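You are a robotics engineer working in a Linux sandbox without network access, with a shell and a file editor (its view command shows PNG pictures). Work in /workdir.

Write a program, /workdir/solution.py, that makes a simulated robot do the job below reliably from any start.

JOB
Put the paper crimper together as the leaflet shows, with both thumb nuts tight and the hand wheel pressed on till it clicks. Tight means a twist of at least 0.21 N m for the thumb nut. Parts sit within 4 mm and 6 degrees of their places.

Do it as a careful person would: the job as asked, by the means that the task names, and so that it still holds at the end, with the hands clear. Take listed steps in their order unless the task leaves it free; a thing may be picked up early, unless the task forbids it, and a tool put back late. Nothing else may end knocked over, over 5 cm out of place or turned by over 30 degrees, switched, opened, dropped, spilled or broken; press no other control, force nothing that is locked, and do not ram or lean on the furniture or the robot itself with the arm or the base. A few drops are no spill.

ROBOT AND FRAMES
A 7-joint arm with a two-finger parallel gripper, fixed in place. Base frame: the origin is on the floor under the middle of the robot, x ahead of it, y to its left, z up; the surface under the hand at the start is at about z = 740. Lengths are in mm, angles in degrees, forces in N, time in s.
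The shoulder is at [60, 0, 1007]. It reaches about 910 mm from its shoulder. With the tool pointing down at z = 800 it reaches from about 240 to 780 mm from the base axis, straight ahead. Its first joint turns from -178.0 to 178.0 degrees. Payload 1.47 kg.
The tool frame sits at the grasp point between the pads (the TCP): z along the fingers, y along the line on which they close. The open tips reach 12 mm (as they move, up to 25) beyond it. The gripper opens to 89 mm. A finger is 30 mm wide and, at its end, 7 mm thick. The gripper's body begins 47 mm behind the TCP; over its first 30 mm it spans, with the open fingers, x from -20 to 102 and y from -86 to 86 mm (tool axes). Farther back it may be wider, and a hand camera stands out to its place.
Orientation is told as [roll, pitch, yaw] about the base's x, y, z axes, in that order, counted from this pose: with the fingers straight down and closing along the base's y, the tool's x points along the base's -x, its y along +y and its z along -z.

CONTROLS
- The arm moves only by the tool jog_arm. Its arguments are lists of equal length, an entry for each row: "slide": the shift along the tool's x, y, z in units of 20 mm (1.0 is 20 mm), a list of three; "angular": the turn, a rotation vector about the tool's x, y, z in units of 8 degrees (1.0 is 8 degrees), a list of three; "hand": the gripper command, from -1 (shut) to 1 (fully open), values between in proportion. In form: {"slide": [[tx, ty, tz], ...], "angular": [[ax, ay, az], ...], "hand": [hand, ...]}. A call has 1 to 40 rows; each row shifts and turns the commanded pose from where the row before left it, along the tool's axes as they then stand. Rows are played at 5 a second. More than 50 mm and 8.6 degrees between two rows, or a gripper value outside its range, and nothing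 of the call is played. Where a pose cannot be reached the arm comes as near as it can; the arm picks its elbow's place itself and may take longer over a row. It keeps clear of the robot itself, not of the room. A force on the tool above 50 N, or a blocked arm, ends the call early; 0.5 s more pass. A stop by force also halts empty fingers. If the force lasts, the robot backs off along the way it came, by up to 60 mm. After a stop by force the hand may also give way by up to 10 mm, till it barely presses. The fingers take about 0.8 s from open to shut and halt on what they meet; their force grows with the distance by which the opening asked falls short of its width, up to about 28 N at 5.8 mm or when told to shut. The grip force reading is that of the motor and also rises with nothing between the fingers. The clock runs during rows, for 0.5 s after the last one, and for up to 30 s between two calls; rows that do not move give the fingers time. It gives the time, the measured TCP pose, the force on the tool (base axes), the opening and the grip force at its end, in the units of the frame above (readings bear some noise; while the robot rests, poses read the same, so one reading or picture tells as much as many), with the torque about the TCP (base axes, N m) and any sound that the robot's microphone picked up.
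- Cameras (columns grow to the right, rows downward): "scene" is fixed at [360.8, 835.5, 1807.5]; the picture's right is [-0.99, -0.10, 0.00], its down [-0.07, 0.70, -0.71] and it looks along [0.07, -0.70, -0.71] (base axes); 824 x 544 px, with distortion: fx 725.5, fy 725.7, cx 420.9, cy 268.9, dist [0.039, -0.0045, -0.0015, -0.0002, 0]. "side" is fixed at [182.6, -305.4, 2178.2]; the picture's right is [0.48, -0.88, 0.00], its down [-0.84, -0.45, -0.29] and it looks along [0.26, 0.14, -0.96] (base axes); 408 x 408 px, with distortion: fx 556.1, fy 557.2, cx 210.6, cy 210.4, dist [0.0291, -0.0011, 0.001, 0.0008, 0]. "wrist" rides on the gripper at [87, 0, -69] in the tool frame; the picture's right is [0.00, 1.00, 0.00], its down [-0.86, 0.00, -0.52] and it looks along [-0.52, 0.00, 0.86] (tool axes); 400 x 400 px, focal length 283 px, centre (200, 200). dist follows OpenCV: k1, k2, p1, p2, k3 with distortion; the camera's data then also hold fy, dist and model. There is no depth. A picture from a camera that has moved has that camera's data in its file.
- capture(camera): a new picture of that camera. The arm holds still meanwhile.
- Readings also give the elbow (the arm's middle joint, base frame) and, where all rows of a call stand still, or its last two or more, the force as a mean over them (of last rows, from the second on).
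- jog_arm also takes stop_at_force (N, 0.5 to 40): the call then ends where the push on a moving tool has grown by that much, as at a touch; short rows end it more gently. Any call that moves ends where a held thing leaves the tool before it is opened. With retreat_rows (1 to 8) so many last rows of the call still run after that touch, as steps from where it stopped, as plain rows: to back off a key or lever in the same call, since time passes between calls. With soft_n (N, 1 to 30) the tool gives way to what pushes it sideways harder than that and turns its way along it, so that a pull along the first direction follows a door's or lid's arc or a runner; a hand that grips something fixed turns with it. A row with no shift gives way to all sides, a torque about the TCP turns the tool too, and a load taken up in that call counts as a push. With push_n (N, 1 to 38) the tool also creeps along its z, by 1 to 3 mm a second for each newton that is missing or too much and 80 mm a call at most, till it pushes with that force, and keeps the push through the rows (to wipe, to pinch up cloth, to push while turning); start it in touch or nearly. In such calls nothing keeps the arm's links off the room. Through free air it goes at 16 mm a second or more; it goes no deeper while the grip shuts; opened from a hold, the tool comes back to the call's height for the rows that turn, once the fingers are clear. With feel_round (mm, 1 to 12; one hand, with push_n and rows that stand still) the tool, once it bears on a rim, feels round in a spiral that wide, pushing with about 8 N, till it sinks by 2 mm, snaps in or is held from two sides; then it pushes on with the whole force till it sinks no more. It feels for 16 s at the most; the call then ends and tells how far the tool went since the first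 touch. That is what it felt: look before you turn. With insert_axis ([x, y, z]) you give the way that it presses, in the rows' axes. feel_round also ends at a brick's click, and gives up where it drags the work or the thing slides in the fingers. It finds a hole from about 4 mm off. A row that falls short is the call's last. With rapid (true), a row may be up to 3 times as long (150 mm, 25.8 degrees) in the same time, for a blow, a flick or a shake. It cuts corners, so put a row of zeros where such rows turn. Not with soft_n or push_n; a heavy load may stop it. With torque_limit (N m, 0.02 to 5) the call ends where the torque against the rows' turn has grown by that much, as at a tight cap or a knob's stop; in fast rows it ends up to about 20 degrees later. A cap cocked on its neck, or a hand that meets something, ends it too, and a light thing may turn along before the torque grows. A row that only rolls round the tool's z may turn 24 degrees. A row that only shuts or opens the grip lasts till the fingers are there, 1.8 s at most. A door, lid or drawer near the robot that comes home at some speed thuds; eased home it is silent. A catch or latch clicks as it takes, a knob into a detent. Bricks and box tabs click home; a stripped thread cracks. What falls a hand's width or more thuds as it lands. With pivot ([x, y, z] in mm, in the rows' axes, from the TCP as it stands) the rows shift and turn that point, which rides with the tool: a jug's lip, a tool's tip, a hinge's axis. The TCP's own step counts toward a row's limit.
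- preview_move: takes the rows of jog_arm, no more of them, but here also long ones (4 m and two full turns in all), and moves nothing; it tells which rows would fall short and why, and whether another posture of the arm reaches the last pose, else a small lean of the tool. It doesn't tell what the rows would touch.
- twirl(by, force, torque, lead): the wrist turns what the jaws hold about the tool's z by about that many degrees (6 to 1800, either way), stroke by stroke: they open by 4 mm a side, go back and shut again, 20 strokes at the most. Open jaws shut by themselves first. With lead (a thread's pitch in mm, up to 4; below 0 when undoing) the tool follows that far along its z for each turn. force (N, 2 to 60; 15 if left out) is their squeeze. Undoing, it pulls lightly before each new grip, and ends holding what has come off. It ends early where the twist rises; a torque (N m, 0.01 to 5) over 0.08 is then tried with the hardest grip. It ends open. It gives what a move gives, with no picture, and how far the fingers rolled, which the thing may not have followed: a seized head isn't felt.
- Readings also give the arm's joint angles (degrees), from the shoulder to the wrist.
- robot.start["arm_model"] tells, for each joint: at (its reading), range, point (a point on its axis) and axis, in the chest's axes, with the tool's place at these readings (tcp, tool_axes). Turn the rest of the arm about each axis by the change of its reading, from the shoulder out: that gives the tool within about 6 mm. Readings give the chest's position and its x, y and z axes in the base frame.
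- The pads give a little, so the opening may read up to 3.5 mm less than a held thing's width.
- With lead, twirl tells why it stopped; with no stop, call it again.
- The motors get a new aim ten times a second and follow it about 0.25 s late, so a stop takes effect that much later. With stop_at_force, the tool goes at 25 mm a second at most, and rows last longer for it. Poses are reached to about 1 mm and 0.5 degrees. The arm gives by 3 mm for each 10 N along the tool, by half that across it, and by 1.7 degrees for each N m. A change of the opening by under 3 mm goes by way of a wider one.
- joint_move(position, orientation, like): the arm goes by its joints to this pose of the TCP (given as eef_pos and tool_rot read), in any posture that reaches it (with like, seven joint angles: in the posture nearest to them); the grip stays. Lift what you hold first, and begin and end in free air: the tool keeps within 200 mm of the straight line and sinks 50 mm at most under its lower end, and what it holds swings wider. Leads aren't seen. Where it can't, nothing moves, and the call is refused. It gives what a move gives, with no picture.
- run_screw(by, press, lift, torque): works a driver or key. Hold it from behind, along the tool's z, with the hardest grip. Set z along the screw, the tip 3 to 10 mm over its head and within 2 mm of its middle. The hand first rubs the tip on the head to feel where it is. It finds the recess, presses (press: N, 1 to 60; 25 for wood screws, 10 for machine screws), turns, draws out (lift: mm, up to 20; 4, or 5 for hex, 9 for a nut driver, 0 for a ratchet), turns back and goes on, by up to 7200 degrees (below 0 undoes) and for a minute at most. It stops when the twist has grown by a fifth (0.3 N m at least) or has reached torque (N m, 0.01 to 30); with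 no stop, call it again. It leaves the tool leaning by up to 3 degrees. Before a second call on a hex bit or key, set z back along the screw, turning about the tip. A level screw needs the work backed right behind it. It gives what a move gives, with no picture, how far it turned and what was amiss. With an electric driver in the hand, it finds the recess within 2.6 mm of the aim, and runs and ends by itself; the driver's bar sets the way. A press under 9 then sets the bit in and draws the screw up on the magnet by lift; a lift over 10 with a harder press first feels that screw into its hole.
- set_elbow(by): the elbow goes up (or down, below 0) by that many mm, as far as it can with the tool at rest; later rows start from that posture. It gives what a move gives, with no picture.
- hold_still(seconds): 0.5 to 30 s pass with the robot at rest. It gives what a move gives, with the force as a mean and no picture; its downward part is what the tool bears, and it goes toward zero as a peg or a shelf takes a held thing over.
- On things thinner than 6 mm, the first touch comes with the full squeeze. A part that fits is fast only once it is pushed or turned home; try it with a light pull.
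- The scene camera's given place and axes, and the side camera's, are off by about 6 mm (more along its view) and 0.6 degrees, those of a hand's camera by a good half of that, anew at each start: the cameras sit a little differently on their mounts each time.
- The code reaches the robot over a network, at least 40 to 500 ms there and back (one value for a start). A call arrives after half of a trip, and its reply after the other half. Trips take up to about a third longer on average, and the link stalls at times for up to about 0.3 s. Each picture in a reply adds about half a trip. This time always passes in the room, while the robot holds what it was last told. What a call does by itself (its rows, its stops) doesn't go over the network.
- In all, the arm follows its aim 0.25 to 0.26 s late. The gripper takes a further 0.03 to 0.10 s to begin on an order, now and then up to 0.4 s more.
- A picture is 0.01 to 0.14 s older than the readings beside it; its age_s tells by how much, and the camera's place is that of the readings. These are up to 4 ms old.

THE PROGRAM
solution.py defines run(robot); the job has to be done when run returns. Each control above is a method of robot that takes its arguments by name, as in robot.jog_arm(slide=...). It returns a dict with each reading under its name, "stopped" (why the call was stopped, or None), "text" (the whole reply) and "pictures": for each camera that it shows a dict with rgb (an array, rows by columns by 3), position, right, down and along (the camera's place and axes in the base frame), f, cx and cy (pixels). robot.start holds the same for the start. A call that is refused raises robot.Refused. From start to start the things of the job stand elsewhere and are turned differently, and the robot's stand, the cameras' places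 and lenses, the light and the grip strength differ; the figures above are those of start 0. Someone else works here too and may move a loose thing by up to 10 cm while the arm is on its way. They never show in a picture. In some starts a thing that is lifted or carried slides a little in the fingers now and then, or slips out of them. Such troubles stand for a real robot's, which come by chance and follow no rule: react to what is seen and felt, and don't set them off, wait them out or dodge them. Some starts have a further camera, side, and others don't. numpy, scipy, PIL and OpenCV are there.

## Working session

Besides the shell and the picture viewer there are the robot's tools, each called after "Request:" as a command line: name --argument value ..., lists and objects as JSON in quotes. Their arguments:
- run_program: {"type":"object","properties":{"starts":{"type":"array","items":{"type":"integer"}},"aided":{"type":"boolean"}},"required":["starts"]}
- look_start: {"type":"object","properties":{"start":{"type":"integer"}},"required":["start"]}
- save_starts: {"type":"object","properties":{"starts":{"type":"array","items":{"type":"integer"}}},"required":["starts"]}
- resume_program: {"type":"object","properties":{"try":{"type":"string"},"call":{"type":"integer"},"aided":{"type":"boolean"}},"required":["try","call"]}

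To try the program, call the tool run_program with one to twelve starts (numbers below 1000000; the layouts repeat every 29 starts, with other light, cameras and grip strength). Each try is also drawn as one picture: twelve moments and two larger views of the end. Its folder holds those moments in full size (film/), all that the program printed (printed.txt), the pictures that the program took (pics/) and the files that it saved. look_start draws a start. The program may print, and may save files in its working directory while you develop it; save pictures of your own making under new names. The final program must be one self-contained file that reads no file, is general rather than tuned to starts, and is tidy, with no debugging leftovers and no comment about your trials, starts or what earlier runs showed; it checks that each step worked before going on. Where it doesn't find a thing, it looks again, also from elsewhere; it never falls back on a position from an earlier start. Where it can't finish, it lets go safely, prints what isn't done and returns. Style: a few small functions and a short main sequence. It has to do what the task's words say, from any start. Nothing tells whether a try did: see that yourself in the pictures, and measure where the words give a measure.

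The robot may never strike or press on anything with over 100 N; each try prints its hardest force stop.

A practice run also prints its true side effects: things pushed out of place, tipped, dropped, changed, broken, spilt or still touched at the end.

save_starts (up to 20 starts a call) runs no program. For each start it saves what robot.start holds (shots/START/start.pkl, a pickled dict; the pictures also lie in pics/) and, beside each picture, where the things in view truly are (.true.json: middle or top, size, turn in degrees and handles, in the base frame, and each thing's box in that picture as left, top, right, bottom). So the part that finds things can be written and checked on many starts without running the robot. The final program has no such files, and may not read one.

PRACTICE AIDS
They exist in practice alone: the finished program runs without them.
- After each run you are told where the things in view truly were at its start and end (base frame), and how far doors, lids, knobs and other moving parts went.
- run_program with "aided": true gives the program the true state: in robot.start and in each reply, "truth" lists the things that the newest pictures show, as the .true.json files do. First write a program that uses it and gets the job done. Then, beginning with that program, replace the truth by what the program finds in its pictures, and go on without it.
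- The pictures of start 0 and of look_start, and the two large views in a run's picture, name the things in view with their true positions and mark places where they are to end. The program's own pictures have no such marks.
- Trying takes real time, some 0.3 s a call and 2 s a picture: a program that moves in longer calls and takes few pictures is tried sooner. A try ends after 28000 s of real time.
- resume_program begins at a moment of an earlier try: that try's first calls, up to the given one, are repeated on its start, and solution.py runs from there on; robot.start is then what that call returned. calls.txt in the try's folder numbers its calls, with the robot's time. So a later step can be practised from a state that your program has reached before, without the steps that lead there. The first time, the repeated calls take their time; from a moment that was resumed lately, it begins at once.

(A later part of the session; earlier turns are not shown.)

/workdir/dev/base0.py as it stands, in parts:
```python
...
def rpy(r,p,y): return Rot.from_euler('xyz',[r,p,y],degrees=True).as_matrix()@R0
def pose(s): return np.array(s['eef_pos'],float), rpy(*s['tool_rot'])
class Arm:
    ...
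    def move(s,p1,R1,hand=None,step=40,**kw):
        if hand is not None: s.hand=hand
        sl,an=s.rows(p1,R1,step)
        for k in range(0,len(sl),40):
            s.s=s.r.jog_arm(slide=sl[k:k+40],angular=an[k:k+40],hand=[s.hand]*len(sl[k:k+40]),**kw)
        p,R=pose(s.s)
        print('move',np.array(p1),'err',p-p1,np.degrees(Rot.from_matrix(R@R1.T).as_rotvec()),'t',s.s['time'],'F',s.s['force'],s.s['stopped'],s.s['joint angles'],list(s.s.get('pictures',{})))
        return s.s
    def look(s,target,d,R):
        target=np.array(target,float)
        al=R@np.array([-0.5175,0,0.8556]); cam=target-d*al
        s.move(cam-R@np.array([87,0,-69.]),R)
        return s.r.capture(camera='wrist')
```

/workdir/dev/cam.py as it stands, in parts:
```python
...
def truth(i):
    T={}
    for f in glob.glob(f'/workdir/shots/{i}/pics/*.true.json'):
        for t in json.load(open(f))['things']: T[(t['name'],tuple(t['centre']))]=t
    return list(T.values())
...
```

View /workdir/v/a.png

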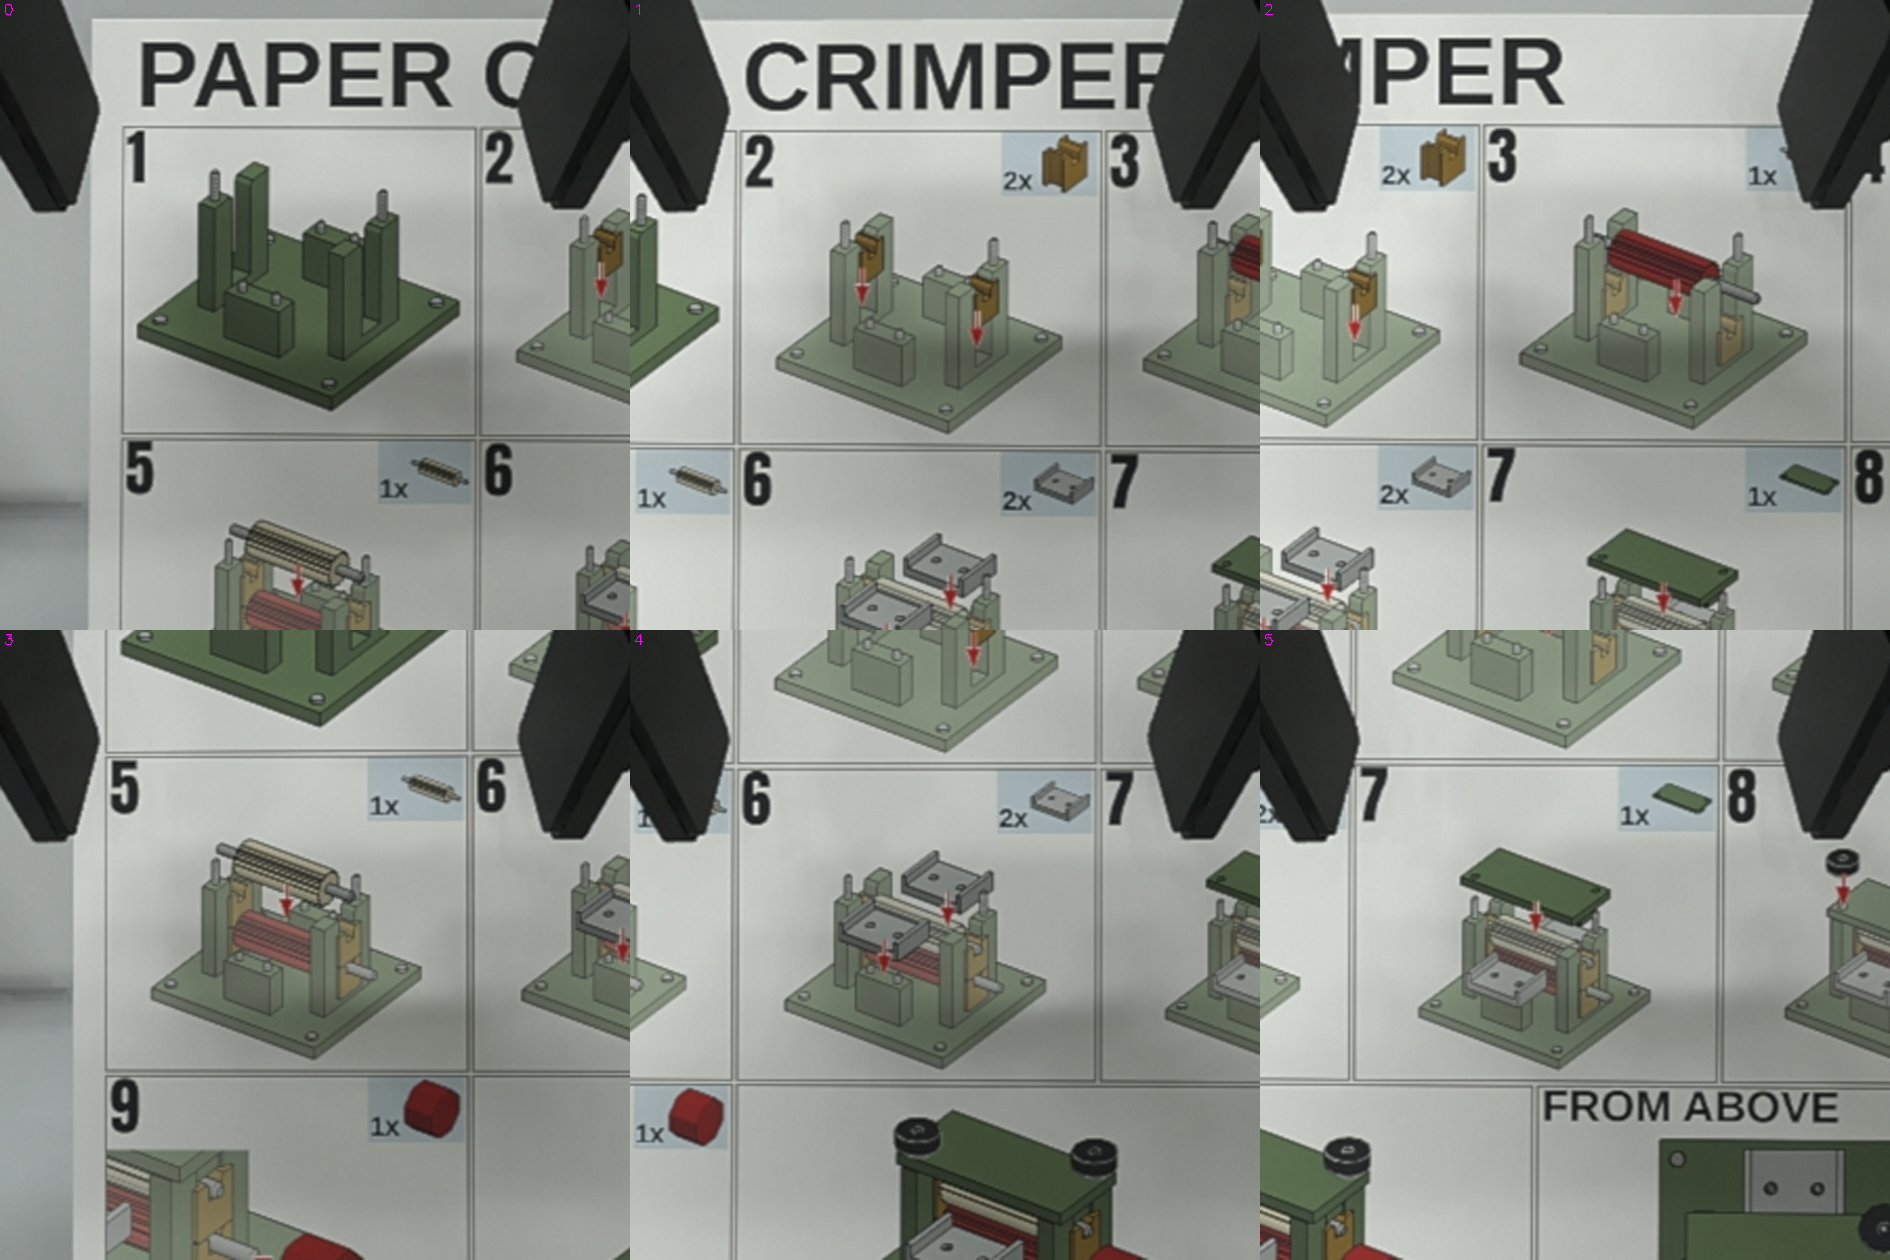

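View /workdir/v/b.png

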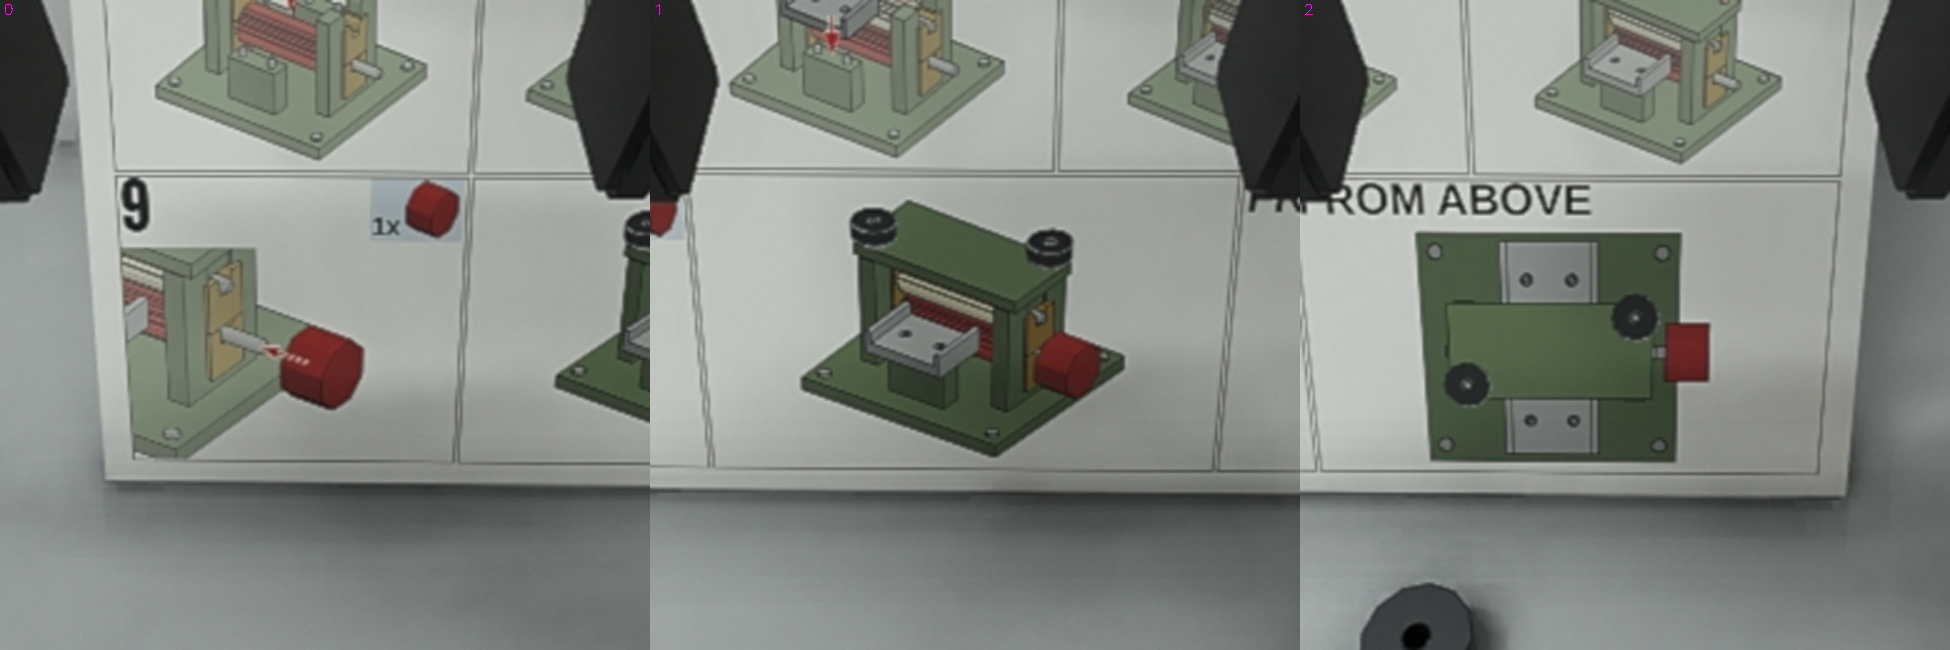

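View /workdir/v/c.png

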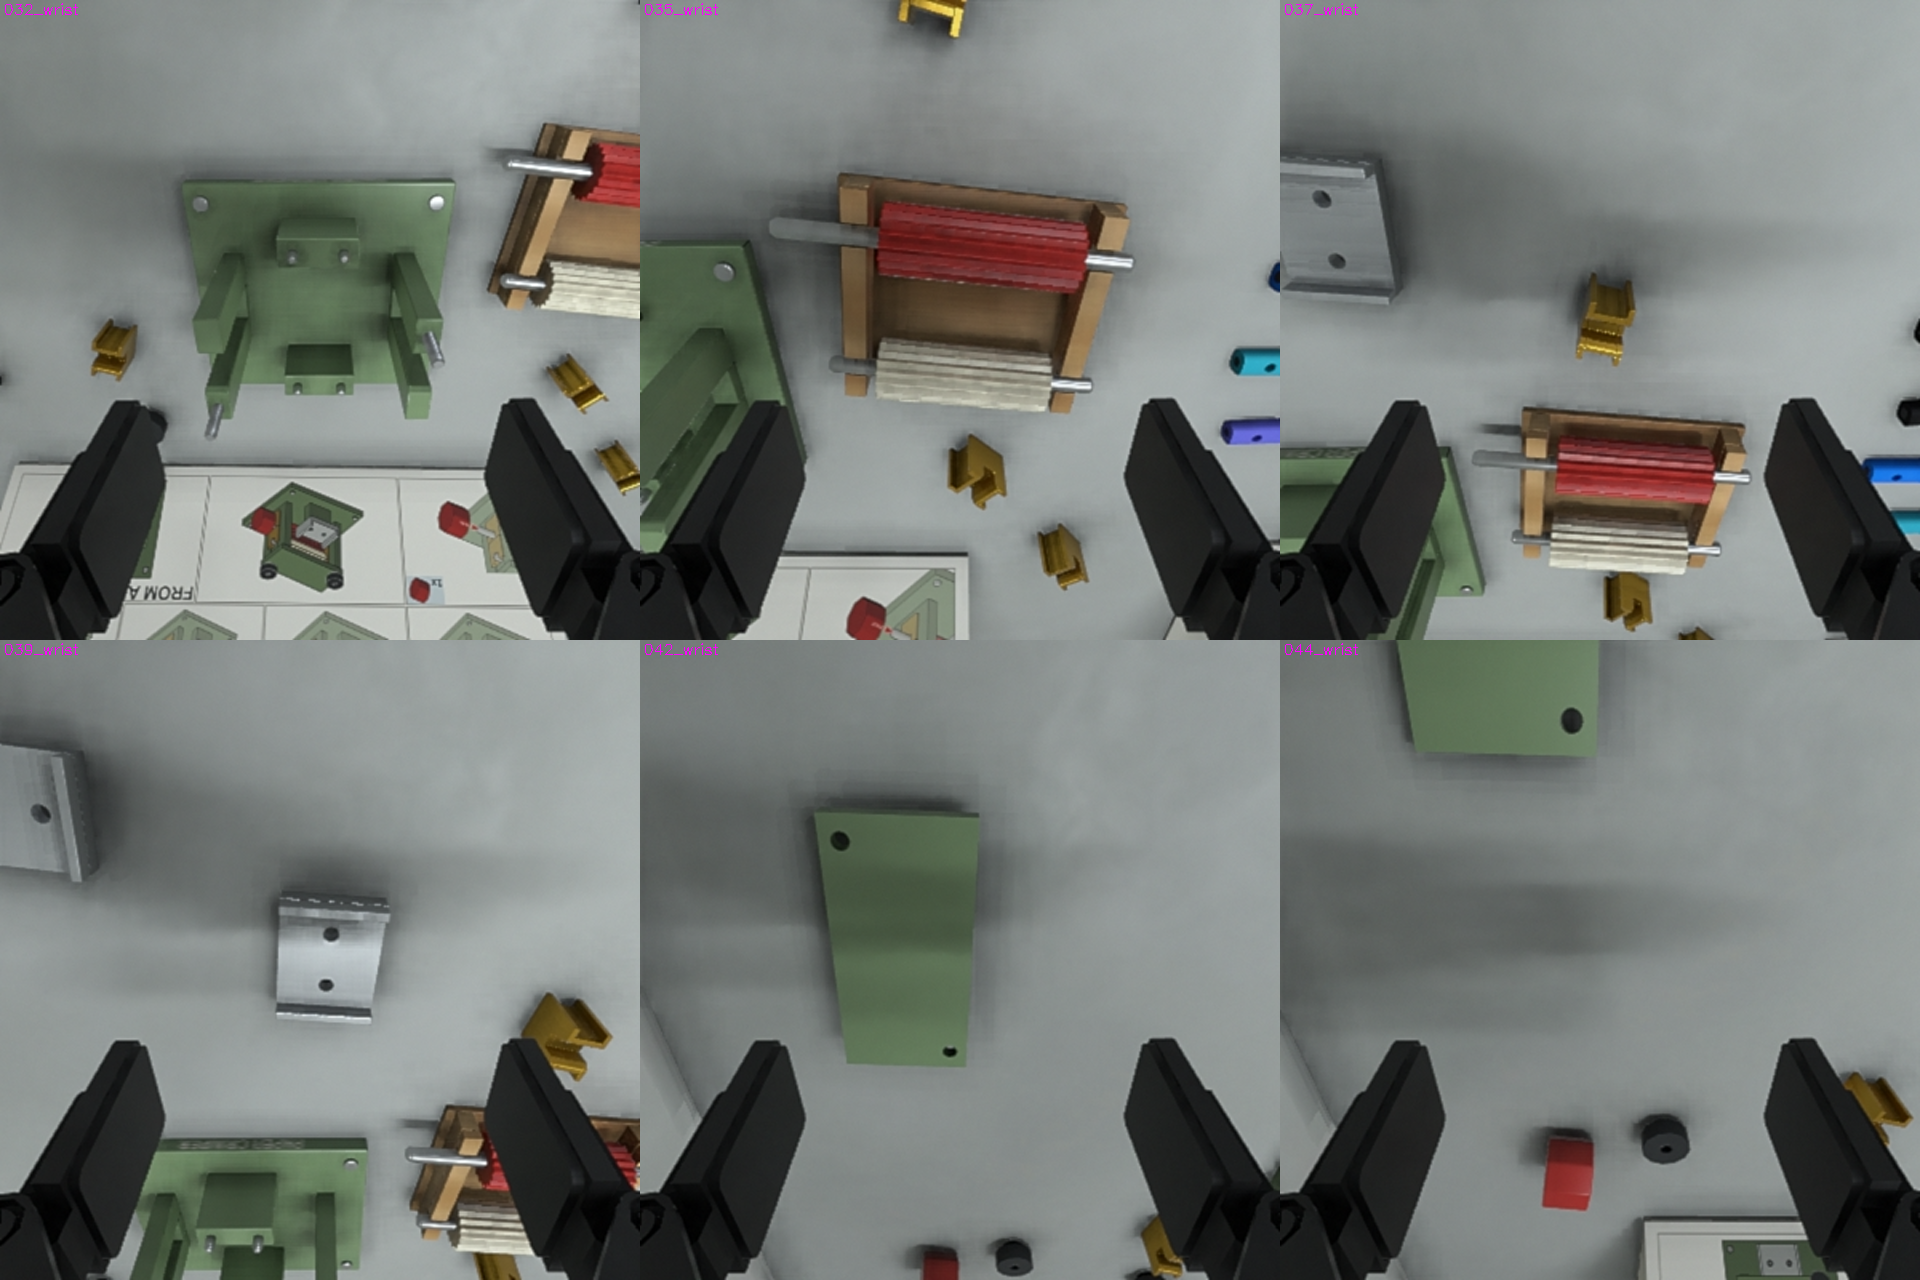

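Request:
save_starts --starts '[29,30,31,58,1000,5001]'

```text
shots/29: start.pkl, pics/000_scene.true.json, pics/000_wrist.true.json, pics/000_side.true.json
shots/30: start.pkl, pics/000_scene.true.json, pics/000_wrist.true.json, pics/000_side.true.json
shots/31: start.pkl, pics/000_scene.true.json, pics/000_wrist.true.json, pics/000_side.true.json
shots/58: start.pkl, pics/000_scene.true.json, pics/000_wrist.true.json, pics/000_side.true.json
shots/1000: start.pkl, pics/000_scene.true.json, pics/000_wrist.true.json, pics/000_side.true.json
shots/5001: start.pkl, pics/000_scene.true.json, pics/000_wrist.true.json, pics/000_side.true.json
```

```bash
cd /workdir; python3 - <<'E'
import sys; sys.path.insert(0,'dev')
from cam import *
for i in list(range(29))+[29,30,31,58,1000,5001]:
    try: T=truth(i)
    except Exception as e: continue
    s=''
    for n in ['bearing block','drive roller','top roller','paper guide','bridge plate','thumb nut','hand wheel']:
        s+=' '+n.split()[0][:3]+':'+','.join(str(int(np.hypot(t['centre'][0]-60,t['centre'][1]))) for t in T if t['name']==n)
    dr=[t for t in T if t['name']=='drive roller']; hw=[t for t in T if t['name']=='hand wheel']
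    if dr: print(i,s,dr[0]['centre'][:2],dr[0]['yaw'],hw[0]['centre'][:2],hw[0]['yaw'])
E
```

```text
0  bea:634,626,729,410 dri:495 top:559 pap:319,360 bri:508 thu:692,696 han:731 [544.0, 105.0] 173.0 [699.0, -356.0] 81.0
1  bea:412,636,314,677 dri:442 top:506 pap:344,401 bri:584 thu:667,747 han:809 [491.0, 100.0] -178.0 [799.0, -330.0] 66.0
2  bea:638,547,598,656 dri:465 top:528 pap:761,511 bri:369 thu:665,687 han:649 [504.0, 141.0] 176.0 [679.0, -196.0] 58.0
3  bea:442,641,682,686 dri:494 top:558 pap:697,628 bri:431 thu:681,582 han:603 [553.0, 35.0] -180.0 [581.0, -304.0] 70.0
4  bea:685,343,641,394 dri:478 top:542 pap:774,692 bri:469 thu:671,375 han:597 [525.0, 113.0] 177.0 [613.0, -225.0] 70.0
5  bea:315,684,410,632 dri:488 top:552 pap:645,795 bri:503 thu:687,641 han:728 [539.0, 96.0] 178.0 [746.0, -244.0] 52.0
6  bea:682,417,541,611 dri:472 top:536 pap:705,676 bri:427 thu:589,536 han:811 [529.0, 57.0] 179.0 [754.0, -420.0] 100.0
7  bea:664,415,586,677 dri:433 top:496 pap:638,513 bri:422 thu:694,764 han:706 [492.0, 37.0] -174.0 [610.0, -443.0] 89.0
8  bea:399,684,704,623 dri:413 top:478 pap:634,761 bri:567 thu:556,526 han:839 [473.0, 14.0] 173.0 [790.0, -415.0] 96.0
9  bea:620,378,435,487 dri:581 top:645 pap:635,841 bri:538 thu:422,675 han:707 [632.0, 104.0] -178.0 [709.0, -281.0] 105.0
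10  bea:649,468,579,681 dri:395 top:461 pap:401,588 bri:428 thu:692,725 han:772 [455.0, 28.0] 177.0 [710.0, -418.0] 63.0
11  bea:518,709,501,375 dri:599 top:664 pap:772,620 bri:489 thu:688,470 han:612 [586.0, 288.0] -162.0 [669.0, -66.0] 58.0
12  bea:417,412,671,735 dri:577 top:632 pap:498,496 bri:357 thu:615,655 han:562 [527.0, 340.0] 174.0 [596.0, -169.0] 69.0
13  bea:662,753,373,683 dri:573 top:633 pap:482,634 bri:410 thu:706,710 han:704 [597.0, 201.0] 169.0 [712.0, -268.0] 75.0
14  bea:409,646,714,529 dri:538 top:596 pap:410,623 bri:400 thu:795,422 han:546 [473.0, 346.0] -177.0 [602.0, -70.0] 113.0
15  bea:712,664,720,387 dri:530 top:594 pap:507,717 bri:450 thu:586,665 han:704 [580.0, 104.0] -176.0 [671.0, -351.0] 92.0
16  bea:623,609,454,683 dri:486 top:550 pap:678,402 bri:511 thu:673,788 han:581 [489.0, 230.0] -172.0 [604.0, -205.0] 118.0
17  bea:406,740,658,460 dri:420 top:480 pap:501,636 bri:559 thu:698,737 han:736 [480.0, 17.0] -162.0 [684.0, -392.0] 128.0
18  bea:474,512,732,603 dri:385 top:446 pap:613,686 bri:533 thu:651,758 han:776 [442.0, -52.0] -174.0 [743.0, -369.0] 63.0
19  bea:455,409,600,667 dri:514 top:576 pap:564,732 bri:570 thu:803,491 han:684 [519.0, 233.0] 180.0 [706.0, -227.0] 94.0
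20  bea:677,689,624,673 dri:448 top:503 pap:673,480 bri:337 thu:559,503 han:739 [504.0, 64.0] -147.0 [736.0, -300.0] 69.0
21  bea:721,562,560,618 dri:423 top:472 pap:391,669 bri:571 thu:504,857 han:785 [483.0, -20.0] -148.0 [719.0, -428.0] 99.0
22  bea:471,525,564,361 dri:553 top:616 pap:635,856 bri:731 thu:675,498 han:873 [610.0, 58.0] 166.0 [884.0, -291.0] 128.0
23  bea:480,584,722,419 dri:562 top:617 pap:680,617 bri:446 thu:701,706 han:763 [593.0, 179.0] 158.0 [794.0, -210.0] 106.0
24  bea:640,380,649,729 dri:487 top:550 pap:684,479 bri:607 thu:606,402 han:711 [527.0, 141.0] 174.0 [672.0, -363.0] 78.0
25  bea:693,507,474,665 dri:620 top:672 pap:742,416 bri:514 thu:517,721 han:640 [572.0, 350.0] 167.0 [680.0, -159.0] 92.0
26  bea:712,670,495,705 dri:391 top:452 pap:685,308 bri:622 thu:836,390 han:611 [401.0, 193.0] 180.0 [617.0, -252.0] 130.0
27  bea:451,519,681,331 dri:549 top:608 pap:708,604 bri:366 thu:615,740 han:747 [600.0, 103.0] 155.0 [745.0, -300.0] 92.0
28  bea:412,618,719,307 dri:487 top:552 pap:401,452 bri:402 thu:852,665 han:587 [540.0, 86.0] 178.0 [595.0, -243.0] 105.0
29  bea:634,626,729,410 dri:495 top:559 pap:319,360 bri:508 thu:692,696 han:731 [544.0, 105.0] 173.0 [699.0, -356.0] 81.0
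30  bea:412,636,314,677 dri:442 top:506 pap:344,401 bri:584 thu:667,747 han:809 [491.0, 100.0] -178.0 [799.0, -330.0] 66.0
31  bea:638,547,598,656 dri:465 top:528 pap:761,511 bri:369 thu:665,687 han:649 [504.0, 141.0] 176.0 [679.0, -196.0] 58.0
58  bea:634,626,729,410 dri:495 top:559 pap:319,360 bri:508 thu:692,696 han:731 [544.0, 105.0] 173.0 [699.0, -356.0] 81.0
1000  bea:409,646,714,529 dri:538 top:596 pap:410,623 bri:400 thu:795,422 han:546 [473.0, 346.0] -177.0 [602.0, -70.0] 113.0
5001  bea:662,753,373,683 dri:573 top:633 pap:482,634 bri:410 thu:706,710 han:704 [597.0, 201.0] 169.0 [712.0, -268.0] 75.0
```

```bash
cd /workdir; cat dev/base0.py > solution.py; cat >> solution.py <<'E'
def run(robot):
    a=Arm(robot)
    def st(tag,r):
        a.s=r; print(tag,r['time'],r['eef_pos'],r['tool_rot'],r['force'],r['gripper_width'],r['grip_force'],r['joint angles'])
    st('jm',robot.joint_move(position=[500,-50,1000],orientation=[0,0,180],like=[-6,0,0,100,0,80,0]))
    print(a.s['text'])
    z=[[0,0,0]]
    for i in range(3): st('still',robot.jog_arm(slide=z,angular=z,hand=[1]))
    for i in range(6): st('x+0.3',robot.jog_arm(slide=[[0.015,0,0]],angular=z,hand=[1]))
    for i in range(6): st('y+1',robot.jog_arm(slide=[[0,0.05,0]],angular=z,hand=[1]))
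    for i in range(6): st('y-1',robot.jog_arm(slide=[[0,-0.05,0]],angular=z,hand=[1]))
    for i in range(3): st('z+10',robot.jog_arm(slide=[[0,0,.5]],angular=z,hand=[1]))
    for i in range(3): st('z-10',robot.jog_arm(slide=[[0,0,-.5]],angular=z,hand=[1]))
    st('x+80',robot.jog_arm(slide=[[2,0,0]]*2,angular=z*2,hand=[1]*2))
    for i in range(2): st('still',robot.jog_arm(slide=z,angular=z,hand=[1]))
    st('x-80',robot.jog_arm(slide=[[-2,0,0]]*2,angular=z*2,hand=[1]*2))
    st('hold',robot.hold_still(seconds=1))
    for k in range(4): a.move([500,-50,1000],rpy(0,0,180))
    for h in (0.6,0.3,0,-0.3,-0.6,-1,1):
        st('hand %s'%h,robot.jog_arm(slide=z,angular=z,hand=[h])); robot.capture(camera='wrist')
        if h in (0,-0.6,1): robot.capture(camera='scene')
    C=np.array([617,-58,790.])
    def view(t,d,yaw,tilt):
        R=Rot.from_euler('z',yaw,degrees=True).as_matrix()@rpy(0,-tilt,0)
        a.move(pose(a.s)[0]*[1,1,0]+[0,0,max(940,a.s['eef_pos'][2])],pose(a.s)[1])
        al=R@np.array([-0.5175,0,0.8556]); p=np.array(t)-d*al-R@np.array([87,0,-69.])
        a.move([p[0],p[1],max(p[2],940)],R)
        a.look(t,d,R)
    for yaw,tilt,d in [(180,-31,190),(180,0,220),(135,0,220),(90,0,220),(45,10,230),(90,20,260),(225,0,220),(270,0,220),(270,20,260),(315,10,230)]:
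        view(C,d,yaw,tilt)
    for yaw,tilt,d in [(270,0,160),(180,-31,150),(120,0,160)]:
        view([576,108,760],d,yaw,tilt)
    for yaw,tilt,d in [(166,-31,100),(166,0,135),(256,0,135),(210,10,150)]:
        view([458,101,754],d,yaw,tilt)
    for yaw,tilt,d in [(175,-31,110),(265,0,145),(175,10,160)]:
        view([420,-8,748],d,yaw,tilt)
    for yaw,tilt,d in [(180,-31,150),(180,30,200),(90,30,200)]:
        view([417,-362,750],d,yaw,tilt)
    for yaw,tilt,d in [(90,-31,130),(90,10,190),(30,10,190)]:
        view([692,-330,755],d,yaw,tilt)
    a.move([550,-100,1000],rpy(0,0,120))
E
```

```text
(no output)
```

Request:
run_program --starts '[0]'

```text
start 0: the program ran to its end; ended at 195 s after 159 calls; force stops 2, the hardest at 50 N; side effects: none; picture: runs/005_start0/film.png
truly, at the start (base frame, mm): bearing block middle [684.0, 116.0, 754.0], turned 135.0 degrees; bearing block middle [655.0, -195.0, 754.0], turned 73.0 degrees; bearing block middle [768.0, 174.0, 754.0], turned 125.0 degrees; bearing block middle [458.0, 101.0, 754.0], turned 76.0 degrees; drive roller middle [544.0, 105.0, 761.0], turned 173.0 degrees; top roller middle [609.0, 108.0, 761.0], turned 173.0 degrees; paper guide middle [354.0, -126.0, 748.0], turned -98.0 degrees; paper guide middle [420.0, -8.0, 748.0], turned -5.0 degrees; bridge plate middle [417.0, -362.0, 750.0], turned -2.0 degrees; thumb nut middle [684.0, -300.0, 747.0], turned -6.0 degrees; thumb nut middle [730.0, -190.0, 747.0], turned 57.0 degrees; hand wheel middle [699.0, -356.0, 758.0], turned 81.0 degrees; black straw middle [473.0, 313.0, 745.0], turned -91.0 degrees; roller rest middle [576.0, 112.0, 751.0], turned -97.0 degrees; black straw middle [520.0, 321.0, 745.0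], turned -88.0 degrees; blue straw middle [567.0, 315.0, 745.0], turned -91.0 degrees
truly, at the end (base frame, mm): bearing block middle [684.0, 116.0, 754.0], turned 135.0 degrees; bearing block middle [655.0, -195.0, 754.0], turned 73.0 degrees; bearing block middle [768.0, 174.0, 754.0], turned 125.0 degrees; bearing block middle [458.0, 101.0, 754.0], turned 76.0 degrees; drive roller middle [544.0, 105.0, 761.0], turned 173.0 degrees; top roller middle [609.0, 108.0, 761.0], turned 173.0 degrees; paper guide middle [354.0, -126.0, 748.0], turned -98.0 degrees; paper guide middle [420.0, -8.0, 748.0], turned -5.0 degrees; bridge plate middle [417.0, -362.0, 750.0], turned -2.0 degrees; thumb nut middle [684.0, -300.0, 747.0], turned -6.0 degrees; thumb nut middle [730.0, -190.0, 747.0], turned 57.0 degrees; hand wheel middle [699.0, -356.0, 758.0], turned 81.0 degrees; roller rest middle [576.0, 112.0, 751.0], turned -97.0 degrees; leaflet middle [875.0, -100.0, 873.0], turned -91.0 degrees
.    940.  ] err [1.05 0.7  1.4 ] [ 0.35  0.   -0.2 ] t 166.6 F [0.9, -0.6, -1.4] None [119.3, -55.0, -121.5, 57.2, -52.1, 116.3, -16.3] []
move [ 482.35 -362.    830.19] err [-1.45 -2.3  -0.49] [-0.09  0.3   0.35] t 167.9 F [0.6, 0.2, 0.4] None [115.0, -61.5, -122.4, 68.3, -56.0, 104.6, -11.0] []
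move [ 480.9 -364.3  940. ] err [ 0.8  0.  -1.6] [ 0.  -0.2 -0. ] t 169.6 F [1.1, -0.7, 0.7] None [118.2, -55.5, -119.7, 58.2, -53.9, 116.3, -16.1] []
move [ 417.   -427.35  940.  ] err [44.6  43.75  0.1 ] [-0.18  0.31 59.6 ] t 171.4 F [-1.1, 0.3, 0.5] stopped in row 6: the arm was blocked; the commanded pose is now the measured one [119.5, -61.3, -122.5, 41.4, -45.8, 122.8, 4.5] []
move [ 417.   -427.35  830.19] err [ 53.9   54.05 108.61] [-1.42 -0.42 53.94] t 172.7 F [0.4, 0.8, 0.5] stopped in row 3: the arm was blocked (forearm on something outside); the commanded pose is now the measured one [117.4, -60.8, -120.7, 44.4, -43.1, 120.3, 12.2] []
move [ 470.9 -373.3  940. ] err [ 0.   0.  -1.1] [0.06 0.08 0.1 ] t 174.0 F [-0.5, -0.7, 0.3] None [117.4, -60.8, -120.7, 44.4, -43.1, 120.4, 12.0] []
move [ 692.   -291.34  940.  ] err [ 0.1  -5.46 -0.4 ] [ 0.   0.  -0.5] t 177.5 F [-0.6, -0.5, 0.0] None [136.9, -50.8, -131.0, 65.8, -68.1, 81.0, 97.9] []
move [ 692.   -291.34  781.04] err [-0.2   0.64 -1.34] [ 0.    0.26 -0.15] t 179.2 F [0.0, -0.3, -1.4] None [138.1, -61.1, -138.0, 72.1, -75.1, 68.6, 108.7] []
move [ 691.8 -290.7  940. ] err [ 1.7 -0.1 -1. ] [-0.   -0.09  0.05] t 182.1 F [0.5, 0.2, -0.7] None [138.1, -50.1, -132.6, 66.0, -66.8, 80.5, 97.7] []
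move [ 692.  -357.4  940. ] err [-1.  26.9  3. ] [-16.6   -0.2   -0.01] t 184.4 F [-0.9, -0.1, 0.1] None [146.0, -68.2, -128.6, 21.1, -53.4, 95.7, 71.7] []
move [ 692.   -357.4   845.18] err [-1.1  26.5  93.52] [-16.    -0.2   -0.01] t 186.2 F [0.6, 0.1, -0.1] None [147.4, -69.3, -131.3, 18.3, -50.9, 96.0, 70.5] []
move [ 690.9 -330.9  940. ] err [-0.4  1.1 -0.3] [-0.1   0.1   0.09] t 187.5 F [-0.1, 0.3, 0.1] None [144.0, -66.3, -131.0, 25.8, -49.8, 93.9, 72.7] []
move [ 668.27 -343.7   940.  ] err [-2.37 -0.6   1.3 ] [ 0.  -0.  -0.2] t 189.8 F [0.1, -0.2, 0.5] None [123.5, -56.7, -126.4, 53.1, -35.1, 79.2, 133.0] []
move [ 668.27 -343.7   845.18] err [ 1.13  0.9  -0.18] [ 0.  -0.  -0.1] t 191.2 F [0.1, -0.1, 0.4] None [120.7, -61.8, -127.9, 62.6, -38.8, 67.4, 135.1] []
move [ 550 -100 1000] err [-1.7 -2.2 -1.3] [-0.26 -0.15  0.5 ] t 194.6 F [-0.3, 0.4, -0.5] None [94.5, -35.1, -88.2, 104.4, -36.1, 79.2, 74.0] []
```

```bash
cd /workdir; head -100 runs/005_start0/printed.txt | cut -c1-170 | sed -e '2,13d' | awk 'NR<=50 || NR%3==0'
```

```text
jm 3.5 [500.0, -50.4, 999.9] [0.0, 0.0, 179.8] [-0.6, -0.5, -0.3] 88.9 0.0 [-2.8, -6.3, -3.5, 118.4, -0.5, 67.8, -5.9]
still 5.4 [500.1, -50.1, 1000.1] [0.1, 0.1, 179.9] [1.0, 0.0, 0.6] 88.9 0.1 [-2.8, -6.3, -3.5, 118.4, -0.5, 67.8, -6.0]
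still 6.3 [500.1, -50.1, 1000.2] [0.1, 0.1, 179.9] [-0.3, -1.1, 0.9] 88.9 0.1 [-2.8, -6.3, -3.5, 118.4, -0.5, 67.8, -6.0]
x+0.3 7.2 [500.1, -50.1, 1000.2] [0.1, 0.1, 179.9] [0.2, 0.0, -0.1] 88.9 0.0 [-2.8, -6.3, -3.5, 118.4, -0.5, 67.8, -6.0]
x+0.3 8.2 [500.1, -50.1, 1000.2] [0.1, 0.1, 179.9] [-1.5, 0.1, 0.5] 88.9 0.0 [-2.8, -6.3, -3.5, 118.4, -0.5, 67.8, -6.0]
x+0.3 9.1 [501.2, -49.7, 1000.0] [0.1, 0.1, 179.9] [0.8, -1.0, -0.1] 88.9 0.0 [-2.7, -6.1, -3.5, 118.2, -0.5, 67.8, -6.0]
x+0.3 10.0 [501.1, -49.8, 1000.2] [0.1, 0.1, 179.9] [0.8, -0.1, -0.9] 88.9 0.0 [-2.7, -6.1, -3.5, 118.2, -0.5, 67.8, -6.0]
x+0.3 10.9 [501.1, -49.8, 1000.1] [0.1, 0.1, 179.9] [-1.2, 0.0, 0.6] 88.9 0.0 [-2.7, -6.1, -3.5, 118.2, -0.5, 67.8, -6.0]
x+0.3 11.9 [501.1, -49.8, 1000.1] [0.1, 0.1, 179.9] [-0.2, 0.5, -0.2] 88.9 0.1 [-2.7, -6.1, -3.5, 118.2, -0.5, 67.8, -6.0]
y+1 12.8 [501.4, -50.9, 1000.2] [0.1, 0.1, 179.9] [0.5, 0.2, 0.2] 88.9 0.1 [-2.8, -6.1, -3.6, 118.2, -0.5, 67.8, -6.1]
y+1 13.8 [501.2, -52.0, 1000.2] [0.1, 0.1, 179.9] [-0.3, -1.0, -0.1] 88.9 0.1 [-2.9, -6.0, -3.7, 118.1, -0.5, 67.8, -6.2]
y+1 14.7 [501.4, -53.0, 1000.1] [0.1, 0.1, 179.9] [1.0, 0.5, 0.3] 88.9 0.0 [-2.9, -6.0, -3.7, 118.1, -0.5, 67.8, -6.3]
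y+1 15.6 [501.5, -54.0, 1000.2] [0.1, 0.1, 179.9] [0.4, 0.1, 0.5] 88.9 0.1 [-3.0, -5.9, -3.8, 118.0, -0.5, 67.8, -6.5]
y+1 16.6 [501.5, -54.0, 1000.2] [0.1, 0.1, 179.9] [-0.2, -0.2, 0.5] 88.9 0.1 [-3.0, -5.9, -3.8, 118.0, -0.5, 67.8, -6.5]
y+1 17.5 [501.9, -55.9, 1000.1] [0.1, 0.1, 179.9] [-0.1, 0.3, 0.6] 88.9 0.2 [-3.1, -5.8, -3.9, 117.9, -0.5, 67.8, -6.7]
y-1 18.4 [502.8, -55.3, 1000.3] [0.1, 0.1, 179.9] [0.5, -0.3, 0.1] 88.9 0.1 [-3.0, -5.7, -3.9, 117.8, -0.5, 67.8, -6.6]
y-1 19.4 [502.9, -54.8, 1000.1] [0.1, 0.1, 179.9] [0.5, -0.3, 0.6] 88.9 0.1 [-3.0, -5.7, -3.8, 117.8, -0.5, 67.8, -6.6]
y-1 20.3 [502.6, -52.1, 1000.0] [0.1, 0.1, 179.9] [0.6, -0.2, -0.5] 88.9 0.0 [-2.9, -5.8, -3.7, 117.9, -0.5, 67.8, -6.3]
y-1 21.2 [502.6, -52.3, 1000.1] [0.1, 0.1, 179.9] [0.7, 0.0, 0.9] 88.9 0.2 [-2.9, -5.8, -3.7, 117.9, -0.5, 67.8, -6.3]
y-1 22.2 [502.3, -50.8, 999.9] [0.1, 0.1, 179.9] [0.8, -0.1, -0.2] 88.9 0.0 [-2.8, -5.9, -3.6, 118.0, -0.5, 67.8, -6.1]
y-1 23.1 [502.3, -50.5, 999.9] [0.1, 0.1, 179.9] [0.4, 1.4, 0.4] 88.9 0.1 [-2.8, -5.9, -3.6, 118.0, -0.5, 67.8, -6.1]
z+10 24.0 [502.1, -50.6, 989.7] [0.1, 0.1, 179.9] [-0.4, 0.3, -1.0] 88.9 0.1 [-2.8, -5.6, -3.6, 119.4, -0.5, 66.1, -6.1]
z+10 24.9 [501.5, -50.5, 979.0] [0.1, 0.1, 179.9] [-0.1, 0.0, 1.0] 88.9 0.0 [-2.8, -5.2, -3.6, 120.8, -0.4, 64.4, -6.1]
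z+10 25.9 [501.7, -50.6, 968.9] [0.1, 0.1, 179.9] [0.3, 0.4, -0.1] 88.9 0.0 [-2.8, -4.7, -3.6, 122.0, -0.4, 62.7, -6.1]
z-10 26.9 [501.4, -50.5, 980.0] [0.1, 0.1, 179.9] [0.1, -0.1, -0.1] 88.9 0.1 [-2.8, -5.3, -3.6, 120.7, -0.4, 64.5, -6.1]
z-10 27.8 [501.2, -50.5, 989.8] [0.1, 0.1, 179.9] [-0.1, -0.5, 0.5] 88.9 0.1 [-2.8, -5.8, -3.6, 119.6, -0.5, 66.1, -6.1]
z-10 28.7 [501.1, -50.3, 999.9] [0.1, 0.1, 179.9] [0.2, 1.0, -0.2] 88.9 0.0 [-2.8, -6.1, -3.6, 118.3, -0.5, 67.7, -6.1]
x+80 29.8 [581.6, -48.5, 999.3] [0.1, 0.0, 179.9] [0.9, 0.5, 1.6] 88.9 0.1 [-2.4, 9.4, -3.2, 100.2, 0.5, 70.5, -5.6]
still 30.8 [581.1, -48.9, 998.7] [0.1, 0.1, 179.9] [-0.4, 0.6, -0.1] 88.9 0.0 [-2.4, 9.2, -3.2, 100.5, 0.5, 70.2, -5.6]
still 31.7 [581.1, -48.9, 998.7] [0.1, 0.1, 179.9] [-0.6, 0.3, 0.3] 88.9 0.1 [-2.4, 9.2, -3.2, 100.5, 0.5, 70.2, -5.6]
x-80 33.0 [501.3, -48.5, 999.9] [0.1, 0.2, 179.9] [-0.7, -0.5, 0.0] 88.9 0.1 [-2.6, -6.2, -3.4, 118.3, -0.5, 67.6, -5.8]
hold 34.7 [501.7, -48.5, 999.9] [0.1, 0.1, 179.9] [0.2, 0.5, -0.6] 88.9 0.1 [-2.6, -6.0, -3.4, 118.2, -0.5, 67.8, -5.8]
move [ 500  -50 1000] err [-0.2  0.2 -0.1] [-0.1 -0.1 -0.1] t 35.6 F [0.6, -0.1, 0.1] None [-2.7, -6.4, -3.5, 118.5, -0.5, 67.7, -5.9] []
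move [ 500  -50 1000] err [-0.1 -0.7 -0.2] [-0.1 -0.1 -0.1] t 36.5 F [-0.1, -0.7, 0.0] None [-2.8, -6.3, -3.6, 118.5, -0.5, 67.7, -6.1] []
move [ 500  -50 1000] err [ 0.  -0.8 -0.3] [0.4 0.5 0.4] t 37.5 F [0.1, 0.1, 0.3] None [-2.8, -5.8, -3.8, 117.8, -0.1, 68.5, -6.9] []
move [ 500  -50 1000] err [0.9 0.6 1.1] [-0.1 -0.1 -0.1] t 38.4 F [0.7, 0.4, -0.9] None [-2.7, -6.2, -3.5, 118.2, -0.5, 67.9, -5.9] []
hand 0.6 39.6 [500.8, -49.4, 1000.8] [0.1, 0.1, 179.9] [-0.4, 0.4, 0.7] 70.9 0.0 [-2.7, -6.2, -3.5, 118.2, -0.5, 67.9, -5.9]
hand 0.3 41.0 [500.8, -49.4, 1000.9] [0.1, 0.1, 179.9] [0.2, 0.3, -0.2] 58.0 0.0 [-2.7, -6.2, -3.5, 118.2, -0.5, 67.9, -5.9]
hand 0 42.5 [500.8, -49.4, 1000.9] [0.1, 0.1, 179.9] [1.0, -0.7, -0.6] 44.2 0.2 [-2.7, -6.2, -3.5, 118.2, -0.5, 67.9, -5.9]
hand -0.3 44.3 [500.8, -49.4, 1000.9] [0.1, 0.1, 179.9] [-0.1, 0.3, 0.1] 30.9 0.0 [-2.7, -6.2, -3.5, 118.2, -0.5, 67.9, -5.9]
hand -0.6 45.8 [500.8, -49.4, 1000.9] [0.1, 0.1, 179.9] [-0.8, 0.4, -0.7] 17.8 0.0 [-2.7, -6.2, -3.5, 118.2, -0.5, 67.9, -5.9]
hand -1 47.6 [500.8, -49.4, 1000.9] [0.1, 0.1, 179.9] [-0.1, 0.3, -0.2] 0.0 23.0 [-2.7, -6.2, -3.5, 118.2, -0.5, 67.9, -5.9]
hand 1 49.6 [500.8, -49.4, 1000.9] [0.1, 0.1, 179.9] [0.3, 0.3, -0.6] 88.7 0.0 [-2.7, -6.2, -3.5, 118.2, -0.5, 67.9, -5.9]
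move [ 500.8  -49.4 1000.9] err [0. 0. 0.] [0. 0. 0.] t 51.2 F [0.3, -0.1, 0.1] None [-2.7, -6.2, -3.5, 118.2, -0.5, 67.9, -5.9] []
move [578.52 -58.   940.  ] err [ 0.78 -0.7  -0.8 ] [ 0.09 -0.1   0.05] t 52.9 F [0.2, 0.3, -0.6] None [-0.5, -3.3, -5.6, 138.6, 12.5, 14.0, -17.6] []
move [578.52 -58.   876.03] err [ 0.58 -0.4   1.37] [ 0.09 -0.3  -0.05] t 54.0 F [-0.2, -0.2, -0.4] None [-0.4, 5.3, -2.6, 140.3, 30.5, 3.7, -32.8] []
move [579.1 -58.4 940. ] err [ 1.1 -0.1 -2. ] [-0.17  0.2  -0.1 ] t 55.6 F [0.7, 0.0, 0.1] None [1.1, -3.0, -7.2, 138.6, 11.5, 13.6, -16.6] []
move [643.85 -58.   940.  ] err [-0.95  0.6   1.2 ] [-0.1  0.2 -0.1] t 57.1 F [1.2, 0.2, 0.3] None [-2.6, 23.7, -3.6, 90.0, 1.4, 66.6, -6.4] []
move [643.85 -58.   909.23] err [-1.65  0.1  -1.53] [ 0.  -0.3  0.2] t 58.2 F [-0.2, 0.2, -1.1] None [-2.8, 24.8, -3.5, 94.0, 1.7, 61.0, -7.0] []
move [642.2 -57.9 940. ] err [-0.7 -0.2  1.4] [ 0.  -0.1  0. ] t 59.7 F [-0.5, -0.8, 0.1] None [-2.8, 23.0, -3.5, 91.1, 1.6, 65.6, -6.9] []
move [635.99 -76.99 940.  ] err [ 1.11 -0.11 -0.7 ] [0.07 0.07 0.  ] t 61.6 F [1.0, 0.1, 0.3] None [0.9, 23.2, -10.4, 91.4, 4.6, 65.9, 34.5] []
move [617.   -84.85 940.  ] err [1.5  0.05 0.1 ] [ 0.1  0.3 -0.1] t 65.9 F [0.8, 0.6, 1.7] None [5.8, 20.3, -17.0, 96.0, 6.5, 64.9, 77.1] []
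move [579.01 -95.99 940.  ] err [0.29 0.29 1.2 ] [0.49 0.07 0.07] t 70.2 F [0.1, -0.2, 0.5] None [7.0, 9.5, -21.8, 112.0, 15.3, 55.2, 112.3] []
move [ 617.   -155.17  940.  ] err [ 0.1  -0.13 -0.6 ] [-0.2  0.  -0.2] t 74.4 F [-0.3, 0.2, -0.3] None [-10.4, 29.1, -16.3, 83.4, 26.3, 78.8, 57.3] []
move [635.99 -39.01 940.  ] err [-1.69  0.41  2.1 ] [0.07 0.21 0.3 ] t 80.8 F [0.1, 0.0, 0.0] None [-6.9, 21.6, 3.6, 92.9, -1.4, 65.8, -48.3] []
move [617.   -31.15 940.  ] err [ 0.6  -0.75 -1.2 ] [-0.   0.1  0.2] t 85.4 F [-0.1, -0.5, 0.0] None [-11.8, 18.5, 9.8, 98.2, -3.5, 63.7, -91.1] []
move [617.    39.17 940.  ] err [-0.4  -1.37  0.4 ] [ 0.1 -0.  -0.2] t 90.2 F [-0.8, 0.7, 0.0] None [3.4, 21.1, 9.4, 95.1, -24.2, 70.3, -67.9] []
move [579.01 -20.01 940.  ] err [-1.61  0.11  0.  ] [-0.42  0.14 -0.17] t 95.3 F [0.5, -0.2, -0.5] None [-10.9, 6.0, 11.8, 116.5, -11.2, 51.3, -127.6] []
move [576.  103.8 940. ] err [ 0.8 -0.3 -0.7] [ 0.  -0.2  0.2] t 99.4 F [0.4, 0.3, -0.5] None [-1.6, 12.4, 14.1, 106.7, -3.4, 61.1, -76.5] []
move [537.4 108.  940. ] err [-0.6  0.1  1. ] [ 0.09 -0.   -0.15] t 105.6 F [-0.1, 0.0, -0.3] None [-10.3, -10.4, 23.8, 144.5, -12.1, 15.3, 25.3] []
move [573.9  111.64 940.  ] err [2.1  1.86 2.6 ] [ 0.05 -0.09  0.  ] t 111.6 F [-0.3, 0.1, 0.5] None [-13.7, 13.7, 28.5, 105.8, -7.4, 62.1, 77.7] []
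move [420.41 110.37 940.  ] err [-1.11 -2.17 -0.5 ] [-0.08  0.02 -0.05] t 116.7 F [-0.7, 0.0, -1.0] None [-0.2, -35.1, 24.8, 161.5, -9.9, 26.3, 45.5] []
move [441.37 105.15 940.  ] err [0.93 0.05 1.6 ] [ 0.12 -0.34  0.  ] t 122.3 F [0.0, 0.4, -0.4] None [5.1, -12.7, 9.9, 134.7, 2.5, 57.5, 27.3] []
```

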